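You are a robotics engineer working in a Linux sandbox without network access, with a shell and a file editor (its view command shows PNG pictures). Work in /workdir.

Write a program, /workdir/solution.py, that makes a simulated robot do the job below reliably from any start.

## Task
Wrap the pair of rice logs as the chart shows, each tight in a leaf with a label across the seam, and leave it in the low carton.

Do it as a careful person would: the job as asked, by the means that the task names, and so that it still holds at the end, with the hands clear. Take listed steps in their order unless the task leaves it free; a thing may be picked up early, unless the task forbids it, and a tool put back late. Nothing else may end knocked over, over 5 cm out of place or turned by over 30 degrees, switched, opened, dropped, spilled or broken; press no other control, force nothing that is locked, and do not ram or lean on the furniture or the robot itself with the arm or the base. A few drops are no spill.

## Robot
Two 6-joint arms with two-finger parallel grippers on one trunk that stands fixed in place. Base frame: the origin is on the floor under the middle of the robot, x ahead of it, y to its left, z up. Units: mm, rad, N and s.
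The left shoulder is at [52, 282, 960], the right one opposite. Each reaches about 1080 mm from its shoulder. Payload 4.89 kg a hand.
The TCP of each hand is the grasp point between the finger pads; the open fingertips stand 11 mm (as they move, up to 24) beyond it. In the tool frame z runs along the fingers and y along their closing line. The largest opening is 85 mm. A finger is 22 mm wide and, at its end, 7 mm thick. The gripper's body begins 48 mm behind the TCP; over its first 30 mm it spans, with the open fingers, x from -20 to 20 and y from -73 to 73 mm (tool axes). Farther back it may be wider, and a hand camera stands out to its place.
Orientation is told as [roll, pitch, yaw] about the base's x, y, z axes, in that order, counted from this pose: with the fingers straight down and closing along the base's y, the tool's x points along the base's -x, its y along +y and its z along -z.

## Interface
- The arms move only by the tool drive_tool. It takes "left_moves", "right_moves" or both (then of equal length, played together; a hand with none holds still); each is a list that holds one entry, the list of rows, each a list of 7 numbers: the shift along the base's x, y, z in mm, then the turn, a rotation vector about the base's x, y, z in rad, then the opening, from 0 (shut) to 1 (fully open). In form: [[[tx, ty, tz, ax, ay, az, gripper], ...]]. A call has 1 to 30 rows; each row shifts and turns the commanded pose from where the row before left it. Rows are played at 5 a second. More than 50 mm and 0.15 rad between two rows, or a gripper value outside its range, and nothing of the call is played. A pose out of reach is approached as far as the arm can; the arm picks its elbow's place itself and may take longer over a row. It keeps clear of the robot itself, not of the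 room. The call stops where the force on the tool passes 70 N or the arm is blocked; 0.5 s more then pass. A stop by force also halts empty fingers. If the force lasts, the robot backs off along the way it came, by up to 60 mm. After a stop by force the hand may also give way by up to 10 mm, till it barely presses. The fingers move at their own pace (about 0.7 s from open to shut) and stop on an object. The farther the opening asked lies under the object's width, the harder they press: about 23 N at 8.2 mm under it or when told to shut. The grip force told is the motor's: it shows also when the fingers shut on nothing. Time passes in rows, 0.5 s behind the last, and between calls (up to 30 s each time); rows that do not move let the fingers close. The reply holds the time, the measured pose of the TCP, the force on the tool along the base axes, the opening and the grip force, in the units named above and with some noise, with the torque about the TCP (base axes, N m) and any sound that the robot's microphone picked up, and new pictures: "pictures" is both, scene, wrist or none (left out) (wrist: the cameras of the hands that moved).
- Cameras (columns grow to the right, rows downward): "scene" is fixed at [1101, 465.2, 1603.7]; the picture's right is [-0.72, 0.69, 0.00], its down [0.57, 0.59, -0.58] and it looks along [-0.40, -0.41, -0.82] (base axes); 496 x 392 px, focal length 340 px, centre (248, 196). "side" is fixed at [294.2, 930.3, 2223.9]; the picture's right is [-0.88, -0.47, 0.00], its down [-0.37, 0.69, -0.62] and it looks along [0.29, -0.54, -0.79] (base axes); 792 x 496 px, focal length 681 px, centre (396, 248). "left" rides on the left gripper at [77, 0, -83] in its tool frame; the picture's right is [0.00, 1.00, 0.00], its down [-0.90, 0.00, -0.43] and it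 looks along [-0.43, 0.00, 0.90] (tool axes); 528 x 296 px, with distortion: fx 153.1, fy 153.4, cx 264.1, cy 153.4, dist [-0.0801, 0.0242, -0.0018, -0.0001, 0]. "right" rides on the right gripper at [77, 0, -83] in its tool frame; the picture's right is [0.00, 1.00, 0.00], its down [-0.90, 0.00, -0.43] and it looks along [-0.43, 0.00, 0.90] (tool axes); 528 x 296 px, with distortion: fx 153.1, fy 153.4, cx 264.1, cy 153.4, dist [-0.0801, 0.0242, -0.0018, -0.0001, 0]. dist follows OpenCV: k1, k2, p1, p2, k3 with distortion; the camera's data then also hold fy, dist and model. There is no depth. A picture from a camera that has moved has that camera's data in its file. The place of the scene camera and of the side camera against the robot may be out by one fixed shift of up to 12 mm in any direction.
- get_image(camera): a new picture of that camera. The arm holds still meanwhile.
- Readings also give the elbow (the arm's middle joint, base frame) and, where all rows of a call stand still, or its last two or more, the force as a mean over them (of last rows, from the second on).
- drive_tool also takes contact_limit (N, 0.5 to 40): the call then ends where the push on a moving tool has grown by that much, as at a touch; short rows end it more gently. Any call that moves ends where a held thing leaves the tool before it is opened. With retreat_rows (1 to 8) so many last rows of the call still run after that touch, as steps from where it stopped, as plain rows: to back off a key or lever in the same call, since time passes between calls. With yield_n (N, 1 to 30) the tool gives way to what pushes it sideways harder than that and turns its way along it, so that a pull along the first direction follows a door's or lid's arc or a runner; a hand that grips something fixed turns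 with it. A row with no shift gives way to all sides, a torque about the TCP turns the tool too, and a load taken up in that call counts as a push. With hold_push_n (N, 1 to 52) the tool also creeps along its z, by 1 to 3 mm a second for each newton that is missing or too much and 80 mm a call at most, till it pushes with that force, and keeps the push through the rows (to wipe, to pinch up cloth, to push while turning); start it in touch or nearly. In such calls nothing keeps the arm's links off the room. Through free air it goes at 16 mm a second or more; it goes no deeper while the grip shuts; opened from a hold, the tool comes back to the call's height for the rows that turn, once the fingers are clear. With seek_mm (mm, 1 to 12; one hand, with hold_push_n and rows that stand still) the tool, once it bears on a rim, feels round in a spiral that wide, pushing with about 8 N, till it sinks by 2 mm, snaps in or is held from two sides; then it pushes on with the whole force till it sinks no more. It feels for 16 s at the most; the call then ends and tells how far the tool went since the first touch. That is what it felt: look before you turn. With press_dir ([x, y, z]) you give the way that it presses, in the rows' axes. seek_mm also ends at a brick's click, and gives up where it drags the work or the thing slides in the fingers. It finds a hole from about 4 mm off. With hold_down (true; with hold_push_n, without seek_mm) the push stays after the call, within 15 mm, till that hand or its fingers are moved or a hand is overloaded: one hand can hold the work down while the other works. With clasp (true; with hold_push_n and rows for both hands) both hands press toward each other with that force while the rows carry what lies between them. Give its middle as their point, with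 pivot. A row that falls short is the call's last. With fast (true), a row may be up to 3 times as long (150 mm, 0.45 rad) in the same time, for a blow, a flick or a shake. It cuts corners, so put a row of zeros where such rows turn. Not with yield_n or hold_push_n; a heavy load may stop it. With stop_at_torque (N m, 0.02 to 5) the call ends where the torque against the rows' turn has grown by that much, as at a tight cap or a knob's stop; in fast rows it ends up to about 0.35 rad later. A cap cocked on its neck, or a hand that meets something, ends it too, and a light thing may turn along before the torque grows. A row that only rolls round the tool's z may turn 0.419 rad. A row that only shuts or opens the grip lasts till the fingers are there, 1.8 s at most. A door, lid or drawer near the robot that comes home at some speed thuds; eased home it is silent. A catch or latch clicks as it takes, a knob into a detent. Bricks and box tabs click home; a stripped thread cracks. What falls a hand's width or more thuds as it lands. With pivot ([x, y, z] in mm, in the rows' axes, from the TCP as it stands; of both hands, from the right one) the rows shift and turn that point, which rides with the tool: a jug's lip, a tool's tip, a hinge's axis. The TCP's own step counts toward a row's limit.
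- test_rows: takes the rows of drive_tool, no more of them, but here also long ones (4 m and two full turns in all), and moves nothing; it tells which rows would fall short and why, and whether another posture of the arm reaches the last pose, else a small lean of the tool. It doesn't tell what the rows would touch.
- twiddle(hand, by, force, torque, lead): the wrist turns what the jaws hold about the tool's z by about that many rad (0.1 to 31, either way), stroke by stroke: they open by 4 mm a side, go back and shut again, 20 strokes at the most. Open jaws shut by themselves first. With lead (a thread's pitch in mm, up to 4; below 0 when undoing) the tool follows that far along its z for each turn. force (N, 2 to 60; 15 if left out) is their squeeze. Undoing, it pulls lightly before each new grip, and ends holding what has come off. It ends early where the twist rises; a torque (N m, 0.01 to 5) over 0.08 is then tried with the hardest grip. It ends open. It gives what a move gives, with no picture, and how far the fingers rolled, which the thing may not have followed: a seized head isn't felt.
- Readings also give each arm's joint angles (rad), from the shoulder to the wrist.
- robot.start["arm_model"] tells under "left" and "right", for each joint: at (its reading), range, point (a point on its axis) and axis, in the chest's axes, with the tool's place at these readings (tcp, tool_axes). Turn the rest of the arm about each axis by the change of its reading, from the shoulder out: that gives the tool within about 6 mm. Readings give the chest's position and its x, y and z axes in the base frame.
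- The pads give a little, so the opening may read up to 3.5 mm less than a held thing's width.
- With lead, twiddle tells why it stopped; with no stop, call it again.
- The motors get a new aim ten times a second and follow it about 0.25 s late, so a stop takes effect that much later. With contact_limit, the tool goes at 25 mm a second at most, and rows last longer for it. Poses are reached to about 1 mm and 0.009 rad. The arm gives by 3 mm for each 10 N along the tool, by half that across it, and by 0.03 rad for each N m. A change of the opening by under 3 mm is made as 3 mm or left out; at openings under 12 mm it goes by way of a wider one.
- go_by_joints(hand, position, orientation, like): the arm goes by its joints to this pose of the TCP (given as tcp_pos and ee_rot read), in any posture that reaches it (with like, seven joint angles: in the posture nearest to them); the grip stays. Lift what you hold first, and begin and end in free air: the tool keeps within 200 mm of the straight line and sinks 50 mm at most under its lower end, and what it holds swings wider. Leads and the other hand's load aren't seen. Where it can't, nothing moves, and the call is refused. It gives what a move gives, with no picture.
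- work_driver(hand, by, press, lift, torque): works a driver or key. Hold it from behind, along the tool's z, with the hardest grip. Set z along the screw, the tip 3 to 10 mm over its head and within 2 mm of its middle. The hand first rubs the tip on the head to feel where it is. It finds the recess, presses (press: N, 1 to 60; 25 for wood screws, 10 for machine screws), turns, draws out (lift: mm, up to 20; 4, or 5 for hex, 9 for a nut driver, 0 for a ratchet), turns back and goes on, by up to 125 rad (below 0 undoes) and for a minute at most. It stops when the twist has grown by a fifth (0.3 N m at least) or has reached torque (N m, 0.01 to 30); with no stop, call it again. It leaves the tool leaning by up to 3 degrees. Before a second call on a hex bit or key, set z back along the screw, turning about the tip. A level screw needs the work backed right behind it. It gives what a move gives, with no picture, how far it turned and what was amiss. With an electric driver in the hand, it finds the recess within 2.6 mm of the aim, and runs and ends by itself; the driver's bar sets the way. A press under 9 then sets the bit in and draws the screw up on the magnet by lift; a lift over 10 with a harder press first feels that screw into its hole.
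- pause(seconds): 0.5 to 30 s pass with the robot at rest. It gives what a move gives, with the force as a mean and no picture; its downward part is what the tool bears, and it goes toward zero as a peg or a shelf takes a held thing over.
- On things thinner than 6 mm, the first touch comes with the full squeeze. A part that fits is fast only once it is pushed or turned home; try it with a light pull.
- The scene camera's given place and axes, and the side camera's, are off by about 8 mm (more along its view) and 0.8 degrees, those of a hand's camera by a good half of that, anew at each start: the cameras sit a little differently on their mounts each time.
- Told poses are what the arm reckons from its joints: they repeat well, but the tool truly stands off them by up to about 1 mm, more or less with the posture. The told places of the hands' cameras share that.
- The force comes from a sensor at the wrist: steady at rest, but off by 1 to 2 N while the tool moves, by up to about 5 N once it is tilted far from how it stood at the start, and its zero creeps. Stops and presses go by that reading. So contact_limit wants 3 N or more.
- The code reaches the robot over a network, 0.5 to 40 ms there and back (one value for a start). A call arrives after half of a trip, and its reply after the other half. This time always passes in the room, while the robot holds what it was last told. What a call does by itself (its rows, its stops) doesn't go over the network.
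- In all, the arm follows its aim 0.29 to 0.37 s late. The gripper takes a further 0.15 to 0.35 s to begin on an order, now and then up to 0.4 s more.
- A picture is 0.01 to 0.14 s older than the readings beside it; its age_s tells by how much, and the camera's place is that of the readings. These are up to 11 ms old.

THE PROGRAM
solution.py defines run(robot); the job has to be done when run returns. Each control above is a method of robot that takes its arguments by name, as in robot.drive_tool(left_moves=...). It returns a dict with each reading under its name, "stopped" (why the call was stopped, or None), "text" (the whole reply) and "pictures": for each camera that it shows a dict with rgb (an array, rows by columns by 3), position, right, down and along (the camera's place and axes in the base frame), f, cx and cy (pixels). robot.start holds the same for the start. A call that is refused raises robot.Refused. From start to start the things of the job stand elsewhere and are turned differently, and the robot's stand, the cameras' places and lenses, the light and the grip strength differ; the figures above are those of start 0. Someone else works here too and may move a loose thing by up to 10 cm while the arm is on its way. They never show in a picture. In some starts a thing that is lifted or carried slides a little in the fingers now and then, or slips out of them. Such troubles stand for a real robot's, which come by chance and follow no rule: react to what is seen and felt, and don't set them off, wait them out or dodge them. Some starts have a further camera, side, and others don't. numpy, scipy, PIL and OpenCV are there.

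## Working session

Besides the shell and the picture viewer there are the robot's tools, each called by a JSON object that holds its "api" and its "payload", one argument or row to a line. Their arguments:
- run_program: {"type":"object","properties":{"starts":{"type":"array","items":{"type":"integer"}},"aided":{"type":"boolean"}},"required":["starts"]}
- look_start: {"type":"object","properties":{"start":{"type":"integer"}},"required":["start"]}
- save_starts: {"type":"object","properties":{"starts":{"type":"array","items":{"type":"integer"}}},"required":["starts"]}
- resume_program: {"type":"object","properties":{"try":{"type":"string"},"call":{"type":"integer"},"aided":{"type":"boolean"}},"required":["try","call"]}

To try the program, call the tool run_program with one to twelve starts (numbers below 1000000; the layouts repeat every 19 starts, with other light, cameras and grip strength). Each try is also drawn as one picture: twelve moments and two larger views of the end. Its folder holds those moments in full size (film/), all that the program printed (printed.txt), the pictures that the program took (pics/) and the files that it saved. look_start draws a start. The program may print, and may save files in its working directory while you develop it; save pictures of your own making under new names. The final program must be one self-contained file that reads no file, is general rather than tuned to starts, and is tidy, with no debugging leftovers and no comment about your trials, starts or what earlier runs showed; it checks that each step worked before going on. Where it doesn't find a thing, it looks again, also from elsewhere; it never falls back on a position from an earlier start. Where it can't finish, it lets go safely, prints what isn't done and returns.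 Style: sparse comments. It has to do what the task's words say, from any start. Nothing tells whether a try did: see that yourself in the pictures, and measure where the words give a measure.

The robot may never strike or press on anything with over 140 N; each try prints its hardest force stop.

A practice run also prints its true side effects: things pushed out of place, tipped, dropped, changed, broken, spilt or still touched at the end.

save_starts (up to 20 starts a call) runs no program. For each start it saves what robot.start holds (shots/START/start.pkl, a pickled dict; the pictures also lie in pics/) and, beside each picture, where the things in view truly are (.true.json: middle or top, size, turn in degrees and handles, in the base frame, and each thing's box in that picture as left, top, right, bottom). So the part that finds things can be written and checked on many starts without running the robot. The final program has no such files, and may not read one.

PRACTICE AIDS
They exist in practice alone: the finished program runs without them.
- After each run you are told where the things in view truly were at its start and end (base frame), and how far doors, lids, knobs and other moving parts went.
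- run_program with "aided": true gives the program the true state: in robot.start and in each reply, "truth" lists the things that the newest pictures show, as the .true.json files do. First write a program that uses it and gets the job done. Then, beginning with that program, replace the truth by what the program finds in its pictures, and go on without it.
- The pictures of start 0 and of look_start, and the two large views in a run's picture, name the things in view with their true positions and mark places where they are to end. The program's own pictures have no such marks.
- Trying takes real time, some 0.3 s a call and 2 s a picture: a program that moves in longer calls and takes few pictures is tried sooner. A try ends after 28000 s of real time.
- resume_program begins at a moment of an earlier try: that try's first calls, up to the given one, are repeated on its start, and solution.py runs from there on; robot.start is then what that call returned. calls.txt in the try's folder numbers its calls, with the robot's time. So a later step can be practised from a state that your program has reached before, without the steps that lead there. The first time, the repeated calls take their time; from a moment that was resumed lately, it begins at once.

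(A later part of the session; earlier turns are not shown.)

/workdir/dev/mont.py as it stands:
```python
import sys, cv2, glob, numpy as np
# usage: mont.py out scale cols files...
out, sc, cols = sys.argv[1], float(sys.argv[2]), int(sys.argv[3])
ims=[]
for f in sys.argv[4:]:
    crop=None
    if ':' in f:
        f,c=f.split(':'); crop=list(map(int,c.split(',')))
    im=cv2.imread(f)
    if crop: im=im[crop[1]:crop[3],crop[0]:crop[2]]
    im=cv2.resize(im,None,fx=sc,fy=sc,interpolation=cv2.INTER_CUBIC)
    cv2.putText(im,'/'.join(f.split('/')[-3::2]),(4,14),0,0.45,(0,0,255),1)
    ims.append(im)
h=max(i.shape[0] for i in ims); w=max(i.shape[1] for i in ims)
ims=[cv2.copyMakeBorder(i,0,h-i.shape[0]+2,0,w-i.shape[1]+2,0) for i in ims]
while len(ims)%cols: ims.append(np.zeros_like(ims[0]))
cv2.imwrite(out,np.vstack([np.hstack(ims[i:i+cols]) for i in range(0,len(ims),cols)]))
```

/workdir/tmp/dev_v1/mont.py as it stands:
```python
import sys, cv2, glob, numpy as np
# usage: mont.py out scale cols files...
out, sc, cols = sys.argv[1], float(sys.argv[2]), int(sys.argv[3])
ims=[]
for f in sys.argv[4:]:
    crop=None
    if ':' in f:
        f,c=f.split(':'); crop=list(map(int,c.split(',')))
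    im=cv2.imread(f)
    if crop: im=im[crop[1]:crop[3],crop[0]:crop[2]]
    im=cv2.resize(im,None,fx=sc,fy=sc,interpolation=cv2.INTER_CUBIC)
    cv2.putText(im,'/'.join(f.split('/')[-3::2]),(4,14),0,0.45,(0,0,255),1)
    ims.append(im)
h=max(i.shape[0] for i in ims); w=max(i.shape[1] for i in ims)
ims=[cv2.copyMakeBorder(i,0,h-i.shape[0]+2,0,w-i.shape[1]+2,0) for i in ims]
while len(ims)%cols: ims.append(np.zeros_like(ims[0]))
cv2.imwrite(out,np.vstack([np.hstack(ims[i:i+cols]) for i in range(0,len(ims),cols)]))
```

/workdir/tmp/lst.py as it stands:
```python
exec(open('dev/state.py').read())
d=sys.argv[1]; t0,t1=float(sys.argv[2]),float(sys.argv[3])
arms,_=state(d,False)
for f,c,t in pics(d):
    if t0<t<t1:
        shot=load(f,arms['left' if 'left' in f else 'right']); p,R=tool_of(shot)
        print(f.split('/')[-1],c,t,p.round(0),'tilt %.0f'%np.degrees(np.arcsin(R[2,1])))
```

View /workdir/tmp/m456.png

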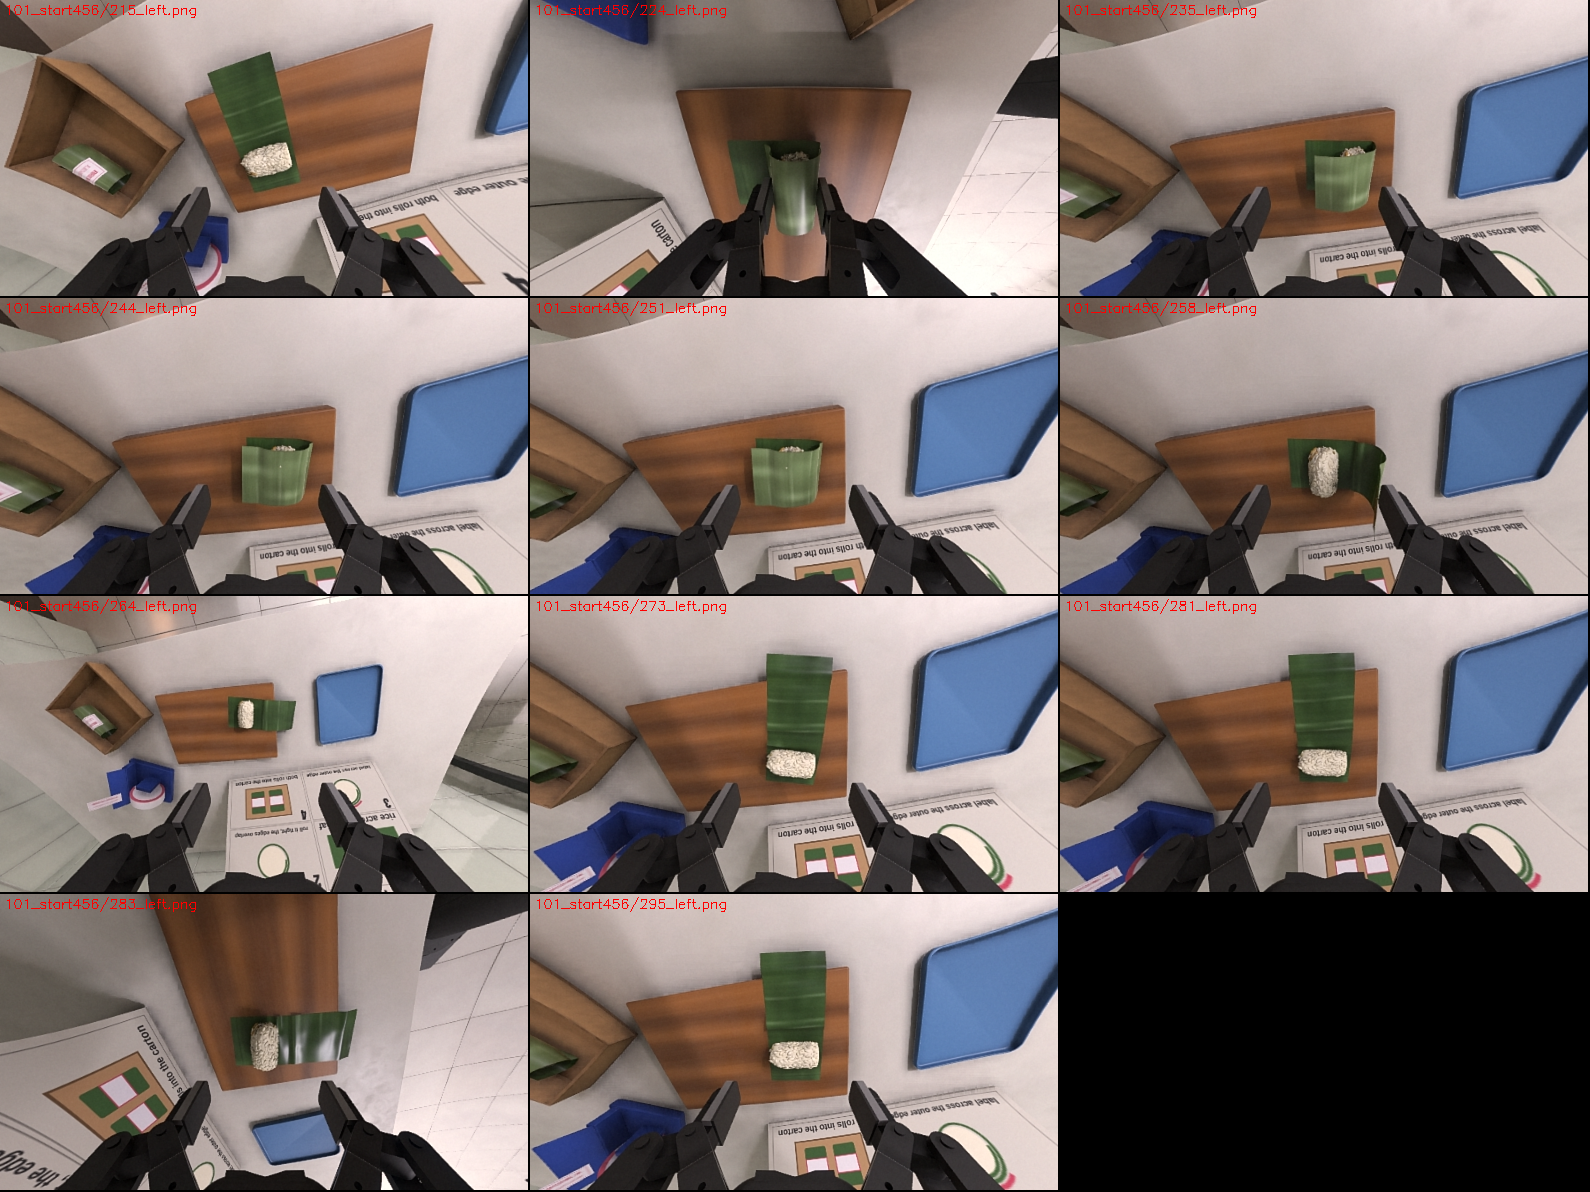

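```bash
cd /workdir && sed -n 680,1331p solution.py
```

```text
# ---------------------------------------------------------------- poses

OVERHANG = 20.0
LOG_ON_LEAF = 111.0 - LEAF_LENGTH / 2
FOLD_DEPTH, GRIP_DEPTH = 2.8, 4.3
FLAT, SHORT_TAIL = 14.7, 25.0
STROKE = (-26, 19)

# The front fingertip's way over the log: ahead of its axis, above the board, the hand's tilt, the opening.
FOLD = [(-46, 40, 32, 18.9), (-40, 42, 30, 43.9), (-32, 42, 28.2, 63.5), (-10, 42, 31.8, 63.5), (2, 41, 34.2, 60.5),
        (6, 40, 38.8, 52.6), (9, 38, 43.2, 45.3), (13, 34, 40.6, 41.5), (17, 28, 28.8, 40.5), (19.5, 21, 14.6, 39.8)]

# Places along the lane in which a roll is wound, mm.
TUCK_X, REST_X, LABEL_TIP_X, END_X = -22.0, -46.0, 38.0, 32.0


def finger_pose(frame, a, h, tilt, opening, b=0.0, finger=1, camera=-1):
    """Puts the inner tip of the forward finger (1), or the point between the tips (0), at (a, b, h).

    The fingers close along u and point forward by tilt; the camera is on the left (1) or right (-1).
    """
    R = rot(frame.v, -tilt) @ tool_axes(-UP, camera * frame.v)
    return frame.at(a, b, h) - R[:, 2] * tip_length(opening) - R[:, 1] * camera * finger * opening / 2, R, opening


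def roll_pose(frame, x=0.0, up=0.0, turn=0.0, depth=FOLD_DEPTH):
    """Holds a roll by its sides at x, so far up, turned forward by turn, the tips depth past its axis."""
    return finger_pose(frame, x - depth * sin(turn), 17.3 + up - depth * cos(turn), -turn, 35.0, finger=0)[:2]


def watch_pose(roll, turn=0.0):
    return roll_pose(roll.moved(0, -15), 20 + 45 * sin(turn), 45 * cos(turn), turn)


def press_pose(leaf, a, h, lean):
    """Fingertips at a height over the leaf, side by side across it."""
    R = tool_axes(leaf.u * sin(lean) - UP * cos(lean), -leaf.u)
    return leaf.at(a, 0, h + 11 * abs(sin(lean))) - tip_length(44) * R[:, 2], R


def log_pose(log, tilt, by_ends):
    """Holds the bare log, the fingers pointing forward by tilt. Held by its sides it tilts too, and drops back level."""
    if not by_ends:
        return roll_pose(log, -LOG_WIDTH / 2 * sin(tilt), 0, -tilt, 5.0)
    R = tool_axes(log.u * sin(tilt) - UP * cos(tilt), -log.u)
    return log.at(0, 0, LOG_WIDTH / 2) - (8.5 + tilt / 10) * R[:, 2], R


def pinch_pose(holder, place, skew, back=0.0):
    """Pinches the top of the label at that place, or stands so far back from it."""
    R = tool_axes(holder.u * cos(LABEL_SLOPE) - UP * sin(LABEL_SLOPE), holder.v) @ rot((0, 1, 0), -skew)
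    return holder.world(on_plate(7 - back, place)) - tip_length(0) * R[:, 2], R


def label_pose(lane, x, h, skew):
    """Shut fingertips at (x, h) that point back along the lane and hold a label glue up."""
    R = finger_pose(lane, x, h, -55, 0, finger=0, camera=1)[1] @ rot((0, 1, 0), -skew)
    return lane.at(x, 0, h + 11 * sin(skew) * cos(55)) - tip_length(0) * R[:, 2], R


def leaned(pose, axis, angle, pivot):
    turn = rot(axis, angle)
    return pivot + turn @ (pose[0] - pivot), turn @ pose[1]


def within_reach(arm, make, angles=np.arange(0, 36, 1.0), spare=6):
    """The first angle at which the arm reaches all the poses that make gives."""
    for angle in angles:
        if arm.spare(*make(angle)) >= spare:
            return angle
    raise Trouble('out of reach')


# ---------------------------------------------------------------- the job

def lies_on(log, leaf):
    a, b, h = leaf.local(log.o)
    return abs(a) < 65 and abs(b) < 22 and abs(h) < 5


def well_laid(log, leaf):
    a, b, _ = leaf.local(log.o)
    return abs(a - LOG_ON_LEAF) < 3.5 and abs(b) < 6 and abs(wrap(log.yaw - leaf.yaw, 180)) < 5


class Job:
    def __init__(self, robot):
        self.robot = robot
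        self.left, self.right = Arm(robot, 'left'), Arm(robot, 'right')
        self.board = self.carton = self.holder = self.lane = None
        self.labels, self.spare_leaves, self.packed = [], [], {}
        self.labelled = self.missed = False
        self.setbacks = 0  # with the present roll since it was labelled
        self.skew = None  # of the label in the right hand, if there is one
        self.aside = self.leeway = 0.0
        self.squeeze = 33.3  # the opening asked for on a roll

    # Looking

    def look(self, arm):
        return Shot(arm, self.robot.get_image(camera=arm.name)['pictures'][arm.name])

    def find(self, arm, name, spot, first, target):
        """What spot finds from the first pose or, failing that, from other sides."""
        distance = np.linalg.norm(first[0] - target) + 40
        for pose in (first, arm.view(target, distance, 35), arm.view(target, distance, -35, 10)):
            arm.travel(pose, over=None if np.linalg.norm(pose[0] - arm.p) < 130 else CRUISE_Z, opening=FULL_OPEN)
            found = spot(self.look(arm))
            if found:
                return found
        raise Trouble(f'the {name} is not in sight')

    def calibrate(self, arm, overview, leaves):
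        """Fits the hand camera's mount to the leaves as seen from several sides."""
        shots = [overview]
        for roll in (-85, 0, 85):
            arm.travel(arm.view((leaves[0].o + leaves[1].o) / 2, 130, roll, 10, 25), over=None)
            shots.append(self.look(arm))
        leaves, fitting = align(shots, leaves, leaf_outline, LEAFY, (12, 6, 3, 2), calibrate=True)
        if fitting < 0.5:
            raise Trouble('the views of the leaves do not agree')
        return leaves

    def survey(self):
        def pair(shot):
            leaves = spot_leaves(shot)
            return (shot, leaves) if len(leaves) == 2 else None
        left, right = self.left, self.right
        right.park()
        overview, leaves = self.find(left, 'pair of leaves', pair, left.view(WORK_SPOT, 280), WORK_SPOT)
        leaves = self.calibrate(left, overview, leaves)
        guess = leaves[0].toward(leaves[1], 0.5).moved(BOARD[0] / 2 + OVERHANG - LEAF_LENGTH / 2)
        self.board = spot_board(overview, guess) or guess
        left.park()
        pose = right.view(PACKING_SPOT, 290, 0, 15)
        right.travel(pose, opening=FULL_OPEN)
        self.calibrate(right, self.look(right), leaves)
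        self.carton = self.find(right, 'carton', lambda shot: spot_carton(shot, self.board), pose, PACKING_SPOT)
        self.holder = self.find(right, 'label holder', spot_blue, pose, PACKING_SPOT)
        self.see_holder()
        right.park()

    def take_stock(self, spot, name):
        """Looks over the board and the tray."""
        middle = self.board.at(-20, 110)
        return self.find(self.left, name, spot, self.left.view(middle, 270), middle)

    def see_holder(self):
        arm = self.right
        for _ in range(3):
            target = self.holder.world(on_plate(31, 0)) + 90 * self.holder.u
            arm.path([raised(arm.pose, max(0, 920 - arm.p[2]))])
            holder, self.labels = self.find(arm, 'next label', lambda shot: spot_holder(shot, self.holder),
                                            arm.view(target, 70, 0, 15), target)
            moved, self.holder = holder.distance(self.holder), holder
            if moved < 25:
                break

    def see_bed(self, arm, leaf):
        """The leaf as it lies now, and the log on it."""
        def spot(shot):
            logs = spot_logs(shot, leaf, (-110, 130), (-90, 90))
            found = min(spot_leaves(shot, logs), key=leaf.distance, default=leaf)
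            guess = found.facing(leaf.yaw) if found.distance(leaf) < 50 else leaf
            (seen,), fitting = align([shot], [guess], leaf_outline, LEAFY)
            if logs and fitting > 0.35:
                return seen, align([shot], [min(logs, key=seen.distance)], log_outline, RICY, (5, 3))[0][0]
        return self.find(arm, 'leaf with its log', spot, arm.view(leaf.at(20), 100), leaf.at(20))

    def roll_near(self, shot, guess, reach=28):
        """After setbacks, a roll that is out of shape will do."""
        return spot_roll(shot, guess, reach, least=max(0.43, 0.55 - 0.04 * self.setbacks))

    def see_roll(self, guess, turn=0.0):
        """The roll near the guess, and the picture of it."""
        def spot(shot):
            if spot_logs(shot, guess, (-70, 70), (-60, 60)):
                raise Trouble('the leaf has come open')
            roll = self.roll_near(shot, guess)
            return roll and (roll, shot)
        roll, shot = self.find(self.left, 'roll', spot, self.left.reachable(*watch_pose(guess, turn)), guess.o)
        return roll, shot

    # The log on its leaf

    def see_log(self, log, tilt, by_ends):
        """The log as it lies now, seen from over the grip."""
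        def spot(shot):
            found = min(spot_logs(shot, log, (-130, 130), (-130, 130)), key=log.distance, default=None)
            return found and align([shot], [supported(shot, self.board, found)], log_outline, RICY, (5, 3))[0][0]
        arm = self.left
        for _ in range(4):
            seen = self.find(arm, 'log', spot, arm.reachable(*raised(log_pose(log, tilt, by_ends), 70)), log.o)
            moved, log = seen.distance(log), seen.facing(-20)
            if moved < 12:
                break
        return log

    def take_log(self, log, bed):
        """Takes the log by its sides or, failing that, by its ends, which dent sooner. Tells the pose on the bed."""
        arm = self.left
        needed = [within_reach(arm, lambda tilt: [raised(log_pose(frame, tilt, False), 38)]) for frame in (log, bed)]
        for by_ends in (False, True) if needed[0] < 4 and needed[1] < 13 else (True, False):
            tilts = [max(needed)] * 2 if by_ends else needed
            log = self.see_log(log, tilts[0], by_ends)
            pose = log_pose(log, tilts[0], by_ends)
            width = LOG_LENGTH - 2.4 if by_ends else LOG_WIDTH
            arm.travel(raised(pose, 38), over=None, opening=width + 16)
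            try:
                arm.feel(pose, 6, 3)
            except Stopped:
                arm.path([arm.reachable(*raised(pose, 70))], step=20)
                if self.see_log(log, tilts[0], by_ends).distance(log) > 6:
                    raise
                continue
            # Any nearer to the width, the jaws may jerk shut and dent the rice.
            arm.clamp(width - 4.4)
            return raised(log_pose(bed, tilts[1], by_ends), 0.7)
        raise Trouble('there is no room for the fingers beside the log')

    def lay_log(self, log, leaf):
        arm, beds = self.left, [leaf.moved(a).facing(0) for a in (LOG_ON_LEAF, -LOG_ON_LEAF, 60, -60)]
        pose = self.take_log(log.facing(-20), max(beds, key=lambda bed: on_board(self.board, bed.o, 30)))
        arm.path([raised(arm.pose, 12)], step=12)
        arm.travel(raised(pose, 20), over=pose[0][2] + 20)
        arm.path([raised(pose, 8)], step=12)
        arm.feel(pose, 4, 6)
        arm.grip(arm.opening + 18)
        arm.path([raised(pose, 25), (*arm.reachable(*raised(pose, 60)), FULL_OPEN)], step=25)

    def at_edge(self, leaf):
        a, b, _ = self.board.local(leaf.at(-LEAF_LENGTH / 2))
        return abs(a + BOARD[0] / 2 + OVERHANG) < 8 and abs(b) < 85 and abs(wrap(leaf.yaw - self.board.yaw)) < 8

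    def drag_leaf(self, leaf, log):
        """Presses on the leaf beside the log and draws both to the board's near edge."""
        arm, ahead = self.left, leaf.local(log.o)[0]
        if ahead < 0 and abs(wrap(leaf.yaw + 180 - self.board.yaw)) < 125:
            leaf, ahead = leaf.moved(0, 0, 180), -ahead
        home = self.board.moved(LEAF_LENGTH / 2 - BOARD[0] / 2 - OVERHANG, 65)
        spots = [a for a in range(-40, 77, 2) if abs(a - ahead) > 33 and on_board(self.board, leaf.at(a), 14)]
        if not spots:
            raise Trouble('the leaf has slid off the board')
        a = min(spots, key=abs)
        way = [leaf.toward(home, t) for t in np.linspace(0, 1, 13)]
        lean = within_reach(arm, lambda lean: [press_pose(frame, a, 10, lean) for frame in way])
        arm.travel(arm.reachable(*press_pose(leaf, a, 45, lean)), over=None, opening=44)
        arm.path([press_pose(leaf, a, 8, lean)], step=20)
        arm.feel(press_pose(leaf, a, -4, lean), 3, 8)
        h = np.clip(arm.p[2] - press_pose(leaf, a, 2, lean)[0][2], -4, 0)
        arm.path([press_pose(frame, a, h, lean) for frame in way], step=6, turn=4)
        arm.path([arm.reachable(*raised(arm.pose, 50))], step=20)
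        return home

    def make_bed(self, leaf, log):
        """Gets the leaf to hang over the board's edge with the log across it."""
        for _ in range(6):
            if not lies_on(log, leaf) or self.at_edge(leaf) and not well_laid(log, leaf):
                self.lay_log(log, leaf)
            elif not self.at_edge(leaf):
                leaf = self.drag_leaf(leaf, log)
            leaf, log = self.see_bed(self.left, leaf)
            if self.at_edge(leaf) and well_laid(log, leaf):
                return leaf, log
        raise Trouble('the log does not stay in its place on the leaf')

    # Rolling up

    def pinch_skew(self):
        """How far askew the fingers must take the next label to reach it."""
        place = self.labels[0]
        return within_reach(self.right, lambda skew: [pinch_pose(self.holder, place, skew, back) for back in (0, 50)])

    def choose_lane(self, tucker):
        """Where on the board, and which way, to roll: within reach and off any other leaf. Also the reach to spare."""
        options, skew = [], self.pinch_skew()
        limit = max([-BOARD[1] / 2] + [self.board.local(leaf.o)[1] + 44 for leaf in self.spare_leaves])
        for a, b, yaw in itertools.product(range(-36, 5, 4), range(12, 85, 8), range(-124, -84, 3)):
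            lane = Frame(self.board.at(a, b), yaw)
            corners = self.board.local(lane.moved(5).world(box(116, 66, 0)))
            room = min(BOARD[0] / 2 - np.abs(corners[:, 0]).max(), BOARD[1] / 2 - corners[:, 1].max(),
                       corners[:, 1].min() - limit)
            if room < 0 or abs(self.right.roll_of(*label_pose(lane, 150, 100, skew))) > 168:
                continue
            winding = [roll_pose(lane, *where) for where in ((-10, 30, -40), (END_X + 15, 0, 25), (END_X, 30))]
            tucking = [roll_pose(lane, *where) for where in ((85, 85), (2, 23, 65), (0, 30))]
            spare = min(self.left.spare(*winding), tucker.spare(*tucking))
            options.append((min(spare, 30) + min(room, 15), lane, spare))
        if not options:
            raise Trouble('there is no room to roll')
        return max(options, key=lambda option: option[0])[1:]

    def plan_fold(self, leaf):
        """The hand that folds this leaf, and the lane."""
        plans = []
        for arm in (self.left, self.right) if self.skew is None else (self.left,):
            lane, spare = self.choose_lane(arm)
            plans.append((min(spare, arm.spare(roll_pose(leaf, LOG_ON_LEAF)), 10), arm, lane))
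        return max(plans, key=lambda plan: plan[0])[1:]

    def fold(self, arm, leaf, log):
        """Lifts the leaf's overhanging end with a fingertip, takes it over the log and pinches it to both sides."""
        def at(*where):
            return finger_pose(edge, *where)
< truncated lines 305-328 >
... arm, leaf):
        arm.path([arm.reachable(arm.p + 10 * leaf.u + up * UP, arm.R) for up in (30, 70)], step=15)
        arm.travel(roll_pose(self.lane, 85, 85), over=None, turn=4)

    def tuck(self, arm):
        """Lays the folded leaf down in the lane so that the long end trails ahead and the short end goes under the log."""
        def at(*where):
            return roll_pose(self.lane, *where)
        arm.path([at(85, 70), at(62, 63), at(44, 56, 3), at(27, 47, 16), at(15, 39, 38), at(7, 31, 56), at(2, 23, 65),
                  at(1, 14, 62)], step=8, turn=5.7)
        arm.path([at(0, 8, 54), at(-3, 3.5, 46), at(-6, -0.3, 37)], step=2)
        arm.path([at(TUCK_X, -0.3, 37)], step=3)
        arm.grip(42)
        clear = arm.p + 10 * UP + 14 * self.lane.u, arm.R
        arm.path([(arm.p + 3 * UP + self.lane.u, arm.R), clear, backed(clear, 25)], step=6)

    def roll_up(self, leaf, log):
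        leaf, log = self.make_bed(leaf, log)
        arm, self.lane = self.plan_fold(leaf)
        if arm is self.right:
            self.left.park()
            leaf, log = self.see_bed(arm, leaf)
        self.fold(arm, leaf, log)
        self.lift_fold(arm, leaf)
        self.tuck(arm)
        if arm is self.right:
            arm.park()
        # The log lies where it was set down rather than in the middle of its still wide loop.
        laid = self.lane.moved(TUCK_X + 6)
        roll, shot = self.see_roll(laid)
        off = roll.local(laid.o)[0]
        return roll.moved(0.8 * off if -5 < off < 12 else 0), shot

    def take(self, roll, turn):
        arm, pose = self.left, roll_pose(roll, 0, 0, turn, GRIP_DEPTH)
        arm.travel(backed(pose, 36), over=None, opening=53 if self.missed else 46)
        self.missed = True
        arm.feel(pose, 7, 2.5)
        arm.clamp(self.squeeze)
        if arm.measured()[0][2] > pose[0][2] + 3:
            raise Trouble('a finger stands on the roll')
        self.missed = False
        # Grippers differ in strength, and in a weak grip the roll does not turn along.
        if arm.read('gripper_force') < 9:
            self.squeeze = max(self.squeeze - 0.8, 30.9)

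    def turn(self, start, end, turns):
        """Turns the held roll between two angles while it goes from one frame to the other."""
        count = int(max(abs(turns[1] - turns[0]) / 7, start.distance(end) / 6)) + 1
        self.left.path([roll_pose(start.toward(end, t), 0, 0, np.interp(t, (0, 1), turns), GRIP_DEPTH)
                        for t in np.linspace(0, 1, count + 1)[1:]])

    def release(self, nudge=0.0):
        """Lets the roll go. With a nudge, the rear finger stays on it and pushes it on by so many mm."""
        arm = self.left
        if nudge:
            arm.path([(arm.p + 4 * self.lane.u, arm.R, 44)])
            arm.path([(arm.p + nudge * self.lane.u, arm.R)], step=2)
        else:
            arm.grip(44)
        arm.path([backed(arm.pose, 30)], step=15)

    def stroke(self, roll, goal, turns=STROKE, aside=0.0, press=False, nudge=0.0):
        """Rolls on by one of the log's flats, holding the roll so far from its middle. Tells where to look for it."""
        if abs(wrap(roll.yaw - goal.yaw)) < 4:
            roll = Frame(roll.o, goal.yaw)
        start, end = roll.moved(0, -aside), goal.moved(0, -aside)
        try:
            self.take(start, turns[0])
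            self.turn(start, end, (turns[0], turns[1] + 5 * press))
            if press:
                self.left.path([roll_pose(end, 0, -1.5, turns[1] + 7, GRIP_DEPTH)])
        except Trouble as trouble:
            print('A stroke failed:', trouble)
            self.aside = max(self.aside - 3.5, 18)
            goal, nudge = Frame((*self.left.p[:2], BOARD_Z), roll.yaw).moved(0, aside), 0
        self.release(nudge)
        return goal

    def tighten(self, roll, shot):
        """Rolls on until a short tail of leaf is left, and draws the roll back from the label's place."""
        rest = self.lane.moved(REST_X)
        for _ in range(8):
            tail = tail_of(shot, roll)
            if tail > 70:
                raise Trouble('the leaf has come open')
            if tail > SHORT_TAIL:
                goal = Frame(roll.at(FLAT), self.lane.yaw) if tail > SHORT_TAIL + FLAT else rest
                roll = self.stroke(roll, goal, press=True)
            elif roll.distance(rest) > 8:
                roll = self.stroke(roll, rest, (0, 0))
            else:
                return roll
            roll, shot = self.see_roll(roll)
        raise Trouble('the roll does not turn')

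    # The label

    def fetch_label(self):
        arm = self.right
        self.see_holder()
        skew = self.pinch_skew()

        def at(back):
            return pinch_pose(self.holder, self.labels[0], skew, back)

        arm.travel(at(50), over=920, opening=20)
        arm.path([at(20)], step=20)
        arm.feel(at(0), 6, 2)
        arm.grip(0)
        face = self.holder.u * sin(LABEL_SLOPE) + UP * cos(LABEL_SLOPE)
        peeled = at(-12)[0] + 32 * face
        arm.path([arm.reachable(peeled + d * face, arm.R) for d in (0, 25)], step=8)
        self.labels, self.skew = self.labels[1:] or self.labels, skew

    def put_label(self, roll):
        """Holds the label on the board, glue up, sets the seam down on it and rolls on."""
        left, right, lane = self.left, self.right, self.lane
        if self.skew is None:
            self.fetch_label()
        right.travel(label_pose(lane, LABEL_TIP_X + 90, 120, self.skew), over=960)
        way = (60, 60), (40, 40), (15, 15), (0, 7.5)
        right.path([label_pose(lane, LABEL_TIP_X + d, h, self.skew) for d, h in way], step=15)
        for turn in (0, -12):
            roll, shot = self.see_roll(roll, turn)
            label = spot_label(shot, lane.moved(LABEL_TIP_X - 55))
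            if label:
                break
        else:
            self.skew = None
            raise Trouble('the label does not lie on the board')
        start, flat, end = (label.moved(a) for a in (5, 7.3, 10.5))
        self.take(roll, STROKE[0])
        left.path([roll_pose(roll, 0, 50, -33, GRIP_DEPTH), roll_pose(start, 19, 50, -33, GRIP_DEPTH)], step=12)
        left.path([roll_pose(start, d, h, -33, GRIP_DEPTH) for d, h in ((18, 36), (0, 0.3))], step=4)
        self.labelled, self.skew = True, None
        self.turn(start, flat, (-33, -26))
        right.path([raised(right.pose, 4)])
        right.grip(14)
        right.path([(right.p + 20 * lane.u + 8 * UP, right.R)], step=2)
        right.path([(right.p + 100 * lane.u + 80 * UP, right.R)])
        self.turn(flat, end, (-26, -16))
        self.release()
        right.park()
        return end

    def label_off_top(self, roll, shot):
        """How far the label has gone past the top; 0 if it lies there. Its ends then show only from ahead and behind."""
        turn = label_turn(shot, roll)
        if abs(turn) >= 25:
            return turn
        for view, low, high in ((40, -60, -14), (-20, 35, 75)):
            self.left.travel(self.left.reachable(*watch_pose(roll, view)), over=None)
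            turn = label_turn(self.look(self.left), roll)
            if low < turn < high:
                return turn
        return 0

    def wind(self, roll):
        """Rolls on until the label is wound on and lies on top. The fingers keep beside it while its glue is bare."""
        self.aside, goal, falls, slack = LABEL_WIDTH / 2 + 14.5, roll, 0, 0
        for _ in range(12):
            roll, shot = self.see_roll(goal, 16)
            turn = self.label_off_top(roll, shot)
            if abs(turn) <= slack:
                return roll
            falls = falls + 1 if roll.local(goal.o)[0] > 6 else 0
            back, bare = 0 < turn < 100, not -135 <= turn < 100
            goal = self.lane.moved(min(END_X, self.lane.local(roll.o)[0] + (-FLAT if back else FLAT)))
            if back:
                goal, slack = self.stroke(roll, goal, (22, -23)), 40
            else:
                goal = self.stroke(roll, goal, aside=self.aside * bare, nudge=min(falls + 2, 6) if falls else 0)
        raise Trouble('the label does not come up')

    # The carton

    def carry(self, roll, goal, aim=None):
        """Takes a roll by its sides to the goal, which aim may correct from the view above it."""
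        def pose(frame, lean):
            axis = frame.moved(0, 0, goal.facing(-90, 90).yaw - goal.yaw).u
            return leaned(roll_pose(frame, 0, 0, 0, 5.0), axis, lean, frame.at(0, 0, 17))
        roll = roll.facing(goal.yaw)
        arm = max(self.left, self.right, key=lambda arm: min(arm.spare(pose(roll, 0), pose(goal, 0)), 10))
        lean = within_reach(arm, lambda lean: [raised(pose(frame, lean), 45) for frame in (roll, goal)])
        if arm is self.right:
            self.left.park()
            roll = self.find(arm, 'roll', lambda shot: self.roll_near(shot, roll), arm.reachable(*watch_pose(roll)), roll.o)
        here = pose(roll, lean)
        arm.travel(backed(here, 38), over=None, opening=48)
        arm.feel(here, 7, 2.5)
        arm.clamp(self.squeeze, self.squeeze - 1.8)
        arm.path([raised(here, 12)], step=12)
        over = pose(goal, lean)[0][2] + TABLE_Z + CARTON[2] + 18 - goal.o[2]
        arm.travel(raised(pose(goal, lean), over - pose(goal, lean)[0][2]), over=over)
        there = pose(aim(self.look(arm)) if aim else goal, lean)
        arm.travel(raised(there, over - there[0][2]), over=None)
        arm.feel(there, 4, 6)
        arm.grip(44)
        arm.path([backed(arm.pose, 30), arm.reachable(*raised(there, 70))], step=20)
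        return arm

    def place(self, side):
        """Where a roll is to lie in the carton."""
        carton = self.carton.facing(-90, 90)
        return Frame(carton.at(27 * side, 0, CARTON_Z - TABLE_Z), carton.yaw)

    def pack(self, roll):
        side = -1 if 1 in self.packed else 1

        def aim(shot):
            (near,), fitting = align([shot], [self.carton], carton_outline, BROWNISH, (6, 3, 2))
            self.carton = near if fitting > 0.3 else spot_carton(shot, self.board) or self.carton
            return self.place(side)

        arm = self.carry(roll, self.place(side), aim)
        for side in [side, *self.packed]:
            self.inspect(arm, side)
        if arm is self.right:
            arm.park()

    def inspect(self, arm, side):
        """Counts a roll as packed if it lies in its place, and takes it out again if its label is not up."""
        def spot(shot):
            roll = self.roll_near(shot, place, 16)
            return roll and (roll, label_turn(shot, roll))
        place = self.place(side)
        self.packed.pop(side, None)
        roll, turn = self.find(arm, 'packed roll', spot, arm.reachable(*raised(watch_pose(place), 25)), place.o)
        if abs(turn) > 40:
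            if self.setbacks < 4:
                self.carry(roll, self.lane)
                raise Trouble('the label is not up')
            print('Not done: the label of one roll does not face up.')
        self.packed[side] = roll

    # The whole

    def let_go(self):
        """Sets down what the hands hold, but for a label, and takes them up."""
        for arm in (self.right, self.left):
            with contextlib.suppress(Stopped):
                if arm.holding:
                    arm.feel(raised(arm.pose, TABLE_Z + 20 - arm.p[2]), 4, np.inf)
                if arm.width > 25 or arm is self.right and self.skew is None:
                    arm.grip(min(FULL_OPEN, arm.width + 10))
                if arm.p[2] < CRUISE_Z:
                    arm.path([backed(arm.pose, 30)], step=15)
                    arm.path([arm.reachable(*raised(arm.pose, 50))], step=25)
        with contextlib.suppress(Stopped):
            self.right.park(0 if self.skew is not None else FULL_OPEN)

    def drop_label(self):
        """Leaves the label that the right hand holds on a corner of the board."""
        arm = self.right
        arm.travel(arm.view(self.board.at(-50, -100), 130))
        arm.feel(backed(arm.pose, -65), 3, np.inf)
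        arm.grip(20)
        arm.park()

    def wrap_log(self, leaves_left):
        """Takes one log to a roll with its seam beside the label's place, from whatever state it is in."""
        def spot(shot):
            logs = spot_logs(shot, Frame((0, 0, TRAY_Z), 0), (560, 975), (-200, 700))
            logs = [supported(shot, self.board, log) for log in logs]
            leaves = spot_leaves(shot, logs)
            if len(leaves) < leaves_left:
                roll = len(logs) < leaves_left and spot_loose_roll(shot, self.board, self.packed.values())
                return roll and (leaves, None, roll)
            leaves = align([shot], leaves, leaf_outline, LEAFY)[0]
            return logs and (leaves, min(logs, key=lambda log: (-log.o[2], log.o[0])), None)

        leaves, log, roll = self.take_stock(spot, 'log')
        if roll:
            return self.tighten(*self.see_roll(roll.facing(self.lane.yaw)))
        self.spare_leaves = leaves[1:]
        return self.tighten(*self.roll_up(leaves[0].facing(self.board.yaw - 30), log))

    def find_roll(self):
        """Finds the labelled roll, wherever it has come to lie, and brings it to the lane."""
        def spot(shot):
            return spot_loose_roll(shot, self.board, self.packed.values())
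        try:
            roll = self.take_stock(spot, 'roll')
            roll = self.see_roll(roll.facing(self.lane.yaw))[0]
        except Trouble:
            self.left.park()
            roll = self.find(self.right, 'roll', spot, self.right.view(self.carton.o, 200), self.carton.o)
        if abs(roll.o[2] - BOARD_Z) < 5 and roll.distance(self.lane) < 55 and abs(wrap(roll.yaw - self.lane.yaw)) < 20:
            return roll
        self.right.park()
        self.carry(roll, self.lane)
        self.right.park()
        return self.lane

    def make_roll(self, leaves_left):
        self.labelled, self.setbacks = False, 0
        for tries_left in range(8, -1, -1):
            try:
                roll = self.find_roll() if self.labelled else self.put_label(self.wrap_log(leaves_left))
                return self.pack(self.wind(roll))
            except Trouble as trouble:
                if not tries_left:
                    raise
                print('Trying again:', trouble)
                self.setbacks += self.labelled
                self.let_go()

    def run(self):
        try:
            self.survey()
            for leaves_left in (2, 1):
                self.make_roll(leaves_left)
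            print('Both rolls are wrapped, labelled and in the carton.')
        except (Trouble, self.robot.Refused) as trouble:
            print(f'Not done: {2 - len(self.packed)} of the two rolls not wrapped, labelled and packed, since {trouble}.')
            self.let_go()
        with contextlib.suppress(Stopped):
            self.left.park()
            if self.skew is not None:
                self.drop_label()


def run(robot):
    Job(robot).run()
```

```bash
cd /workdir && python3 tmp/lst.py runs/101_start456 445 560; sed -n 982,1010p solution.py; P=runs/101_start456/pics; F=$(python3 tmp/lst.py runs/101_start456 445 540 | awk '{print "'$P'/"$1}' | head -9); python3 dev/mont.py tmp/m456b.png 1.0 3 $F
```

```text
295_left.png 253 450.6 [812. 121. 864.] tilt -0
303_left.png 261 470.3 [819. 119. 802.] tilt -0
311_left.png 268 479.4 [ 803.  167. 1035.] tilt 0
313_left.png 270 483.7 [794. 139. 848.] tilt -0
321_left.png 278 493.1 [800. 148. 857.] tilt 5
330_left.png 286 502.4 [800. 149. 858.] tilt 5
338_left.png 294 511.5 [800. 148. 859.] tilt 5
346_left.png 302 520.7 [801. 149. 859.] tilt 6
355_left.png 310 530.1 [799. 149. 859.] tilt 5
363_left.png 318 539.2 [800. 150. 859.] tilt 5
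371_left.png 326 548.6 [800. 149. 859.] tilt 5
380_left.png 334 557.5 [800. 149. 859.] tilt 5
        def at(*where):
            return finger_pose(edge, *where)

        edge = leaf.moved(-LEAF_LENGTH / 2)
        s = edge.local(log.o)[0] - 0.5
        over = [at(s + a, *rest) for a, *rest in FOLD]
        arm.travel(at(-30, 40, 45, 0), over=None, opening=0)
        arm.path([at(-15, -12, 45, 0), at(3, -13, 45, 0), at(12, 3, 48, 0), at(34, 9, 48, 0), at(48, 24, 42, 0),
                  at(s - 50, 36, 32, 0)], step=10)
        arm.path(over[:3], step=8)
        arm.path(over[3:5], step=6, turn=4.6)
        arm.path(over[5:8], step=3, turn=4.6)
        tilt = within_reach(arm, lambda tilt: [roll_pose(edge, s, 0, -tilt)], spare=1)
        down = [pose for pose, row in zip(over[8:], FOLD[8:]) if row[2] > tilt]
        pinch = roll_pose(edge, s, -0.6, -tilt)
        arm.path([*down, (*pinch, 39)], step=4, turn=4.6)
        arm.clamp(33, 31)
        if arm.measured()[0][2] > pinch[0][2] + 3.5:
            raise Trouble('a finger stands on the log')
        shot = self.look(arm)
        arch, tail = arch_of(shot, edge.moved(s)), tail_of(shot, edge.moved(s))
        if arch > 3.5 + self.leeway or tail < 52 - 2 * self.leeway:
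            self.leeway += 0.5
            raise Trouble('the fold is slack, or the log has turned in it')

    def lift_fold(self, arm, leaf):
        arm.path([arm.reachable(arm.p + 10 * leaf.u + up * UP, arm.R) for up in (30, 70)], step=15)
        arm.travel(roll_pose(self.lane, 85, 85), over=None, turn=4)
```

View /workdir/tmp/m456b.png

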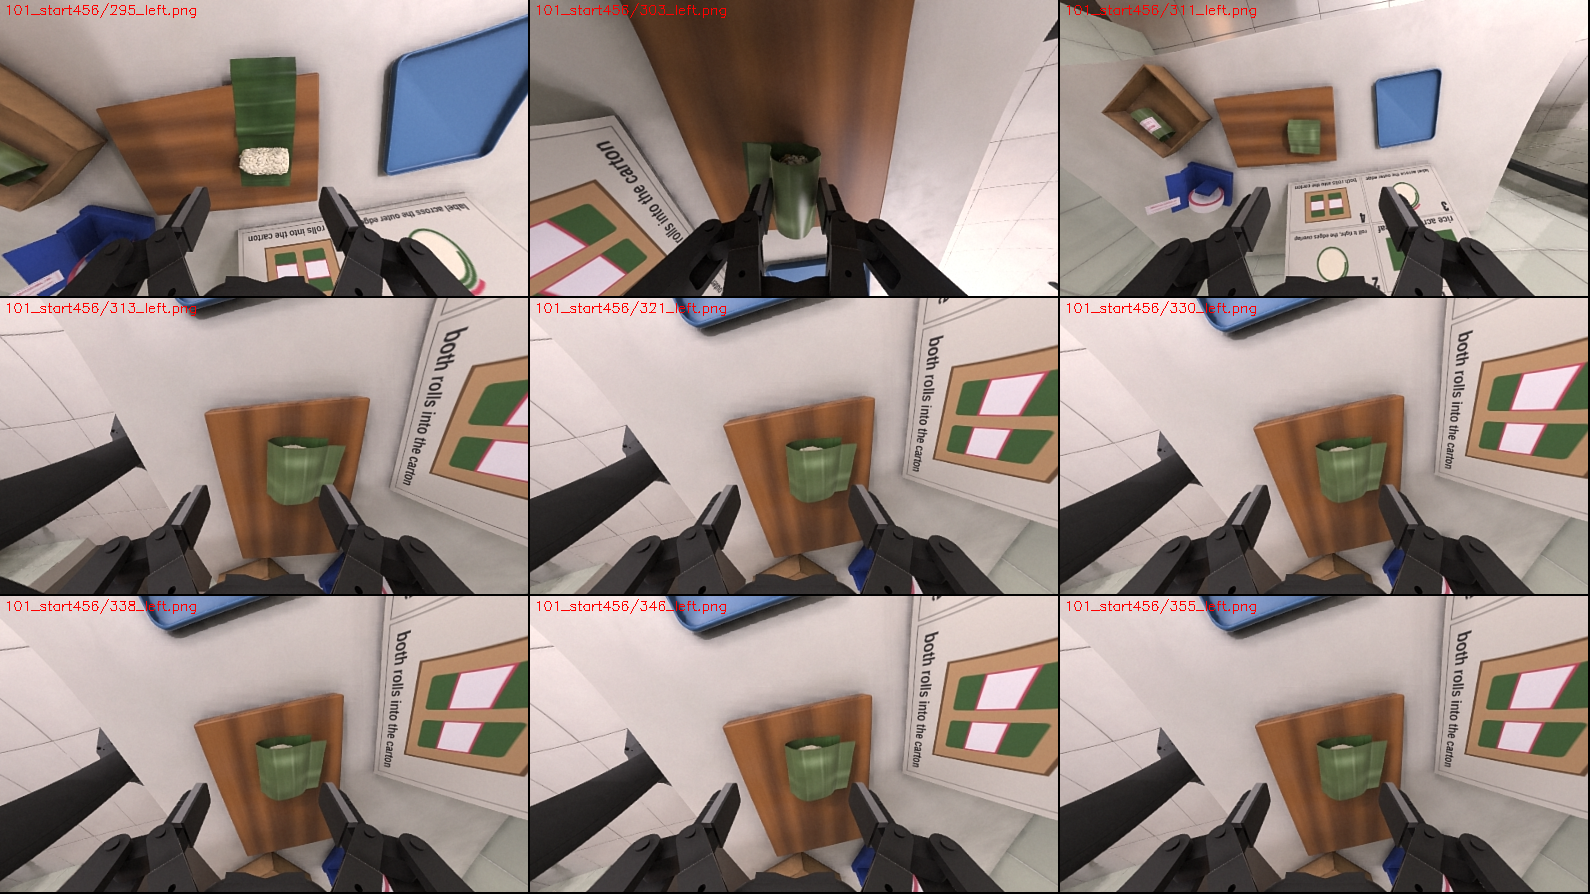

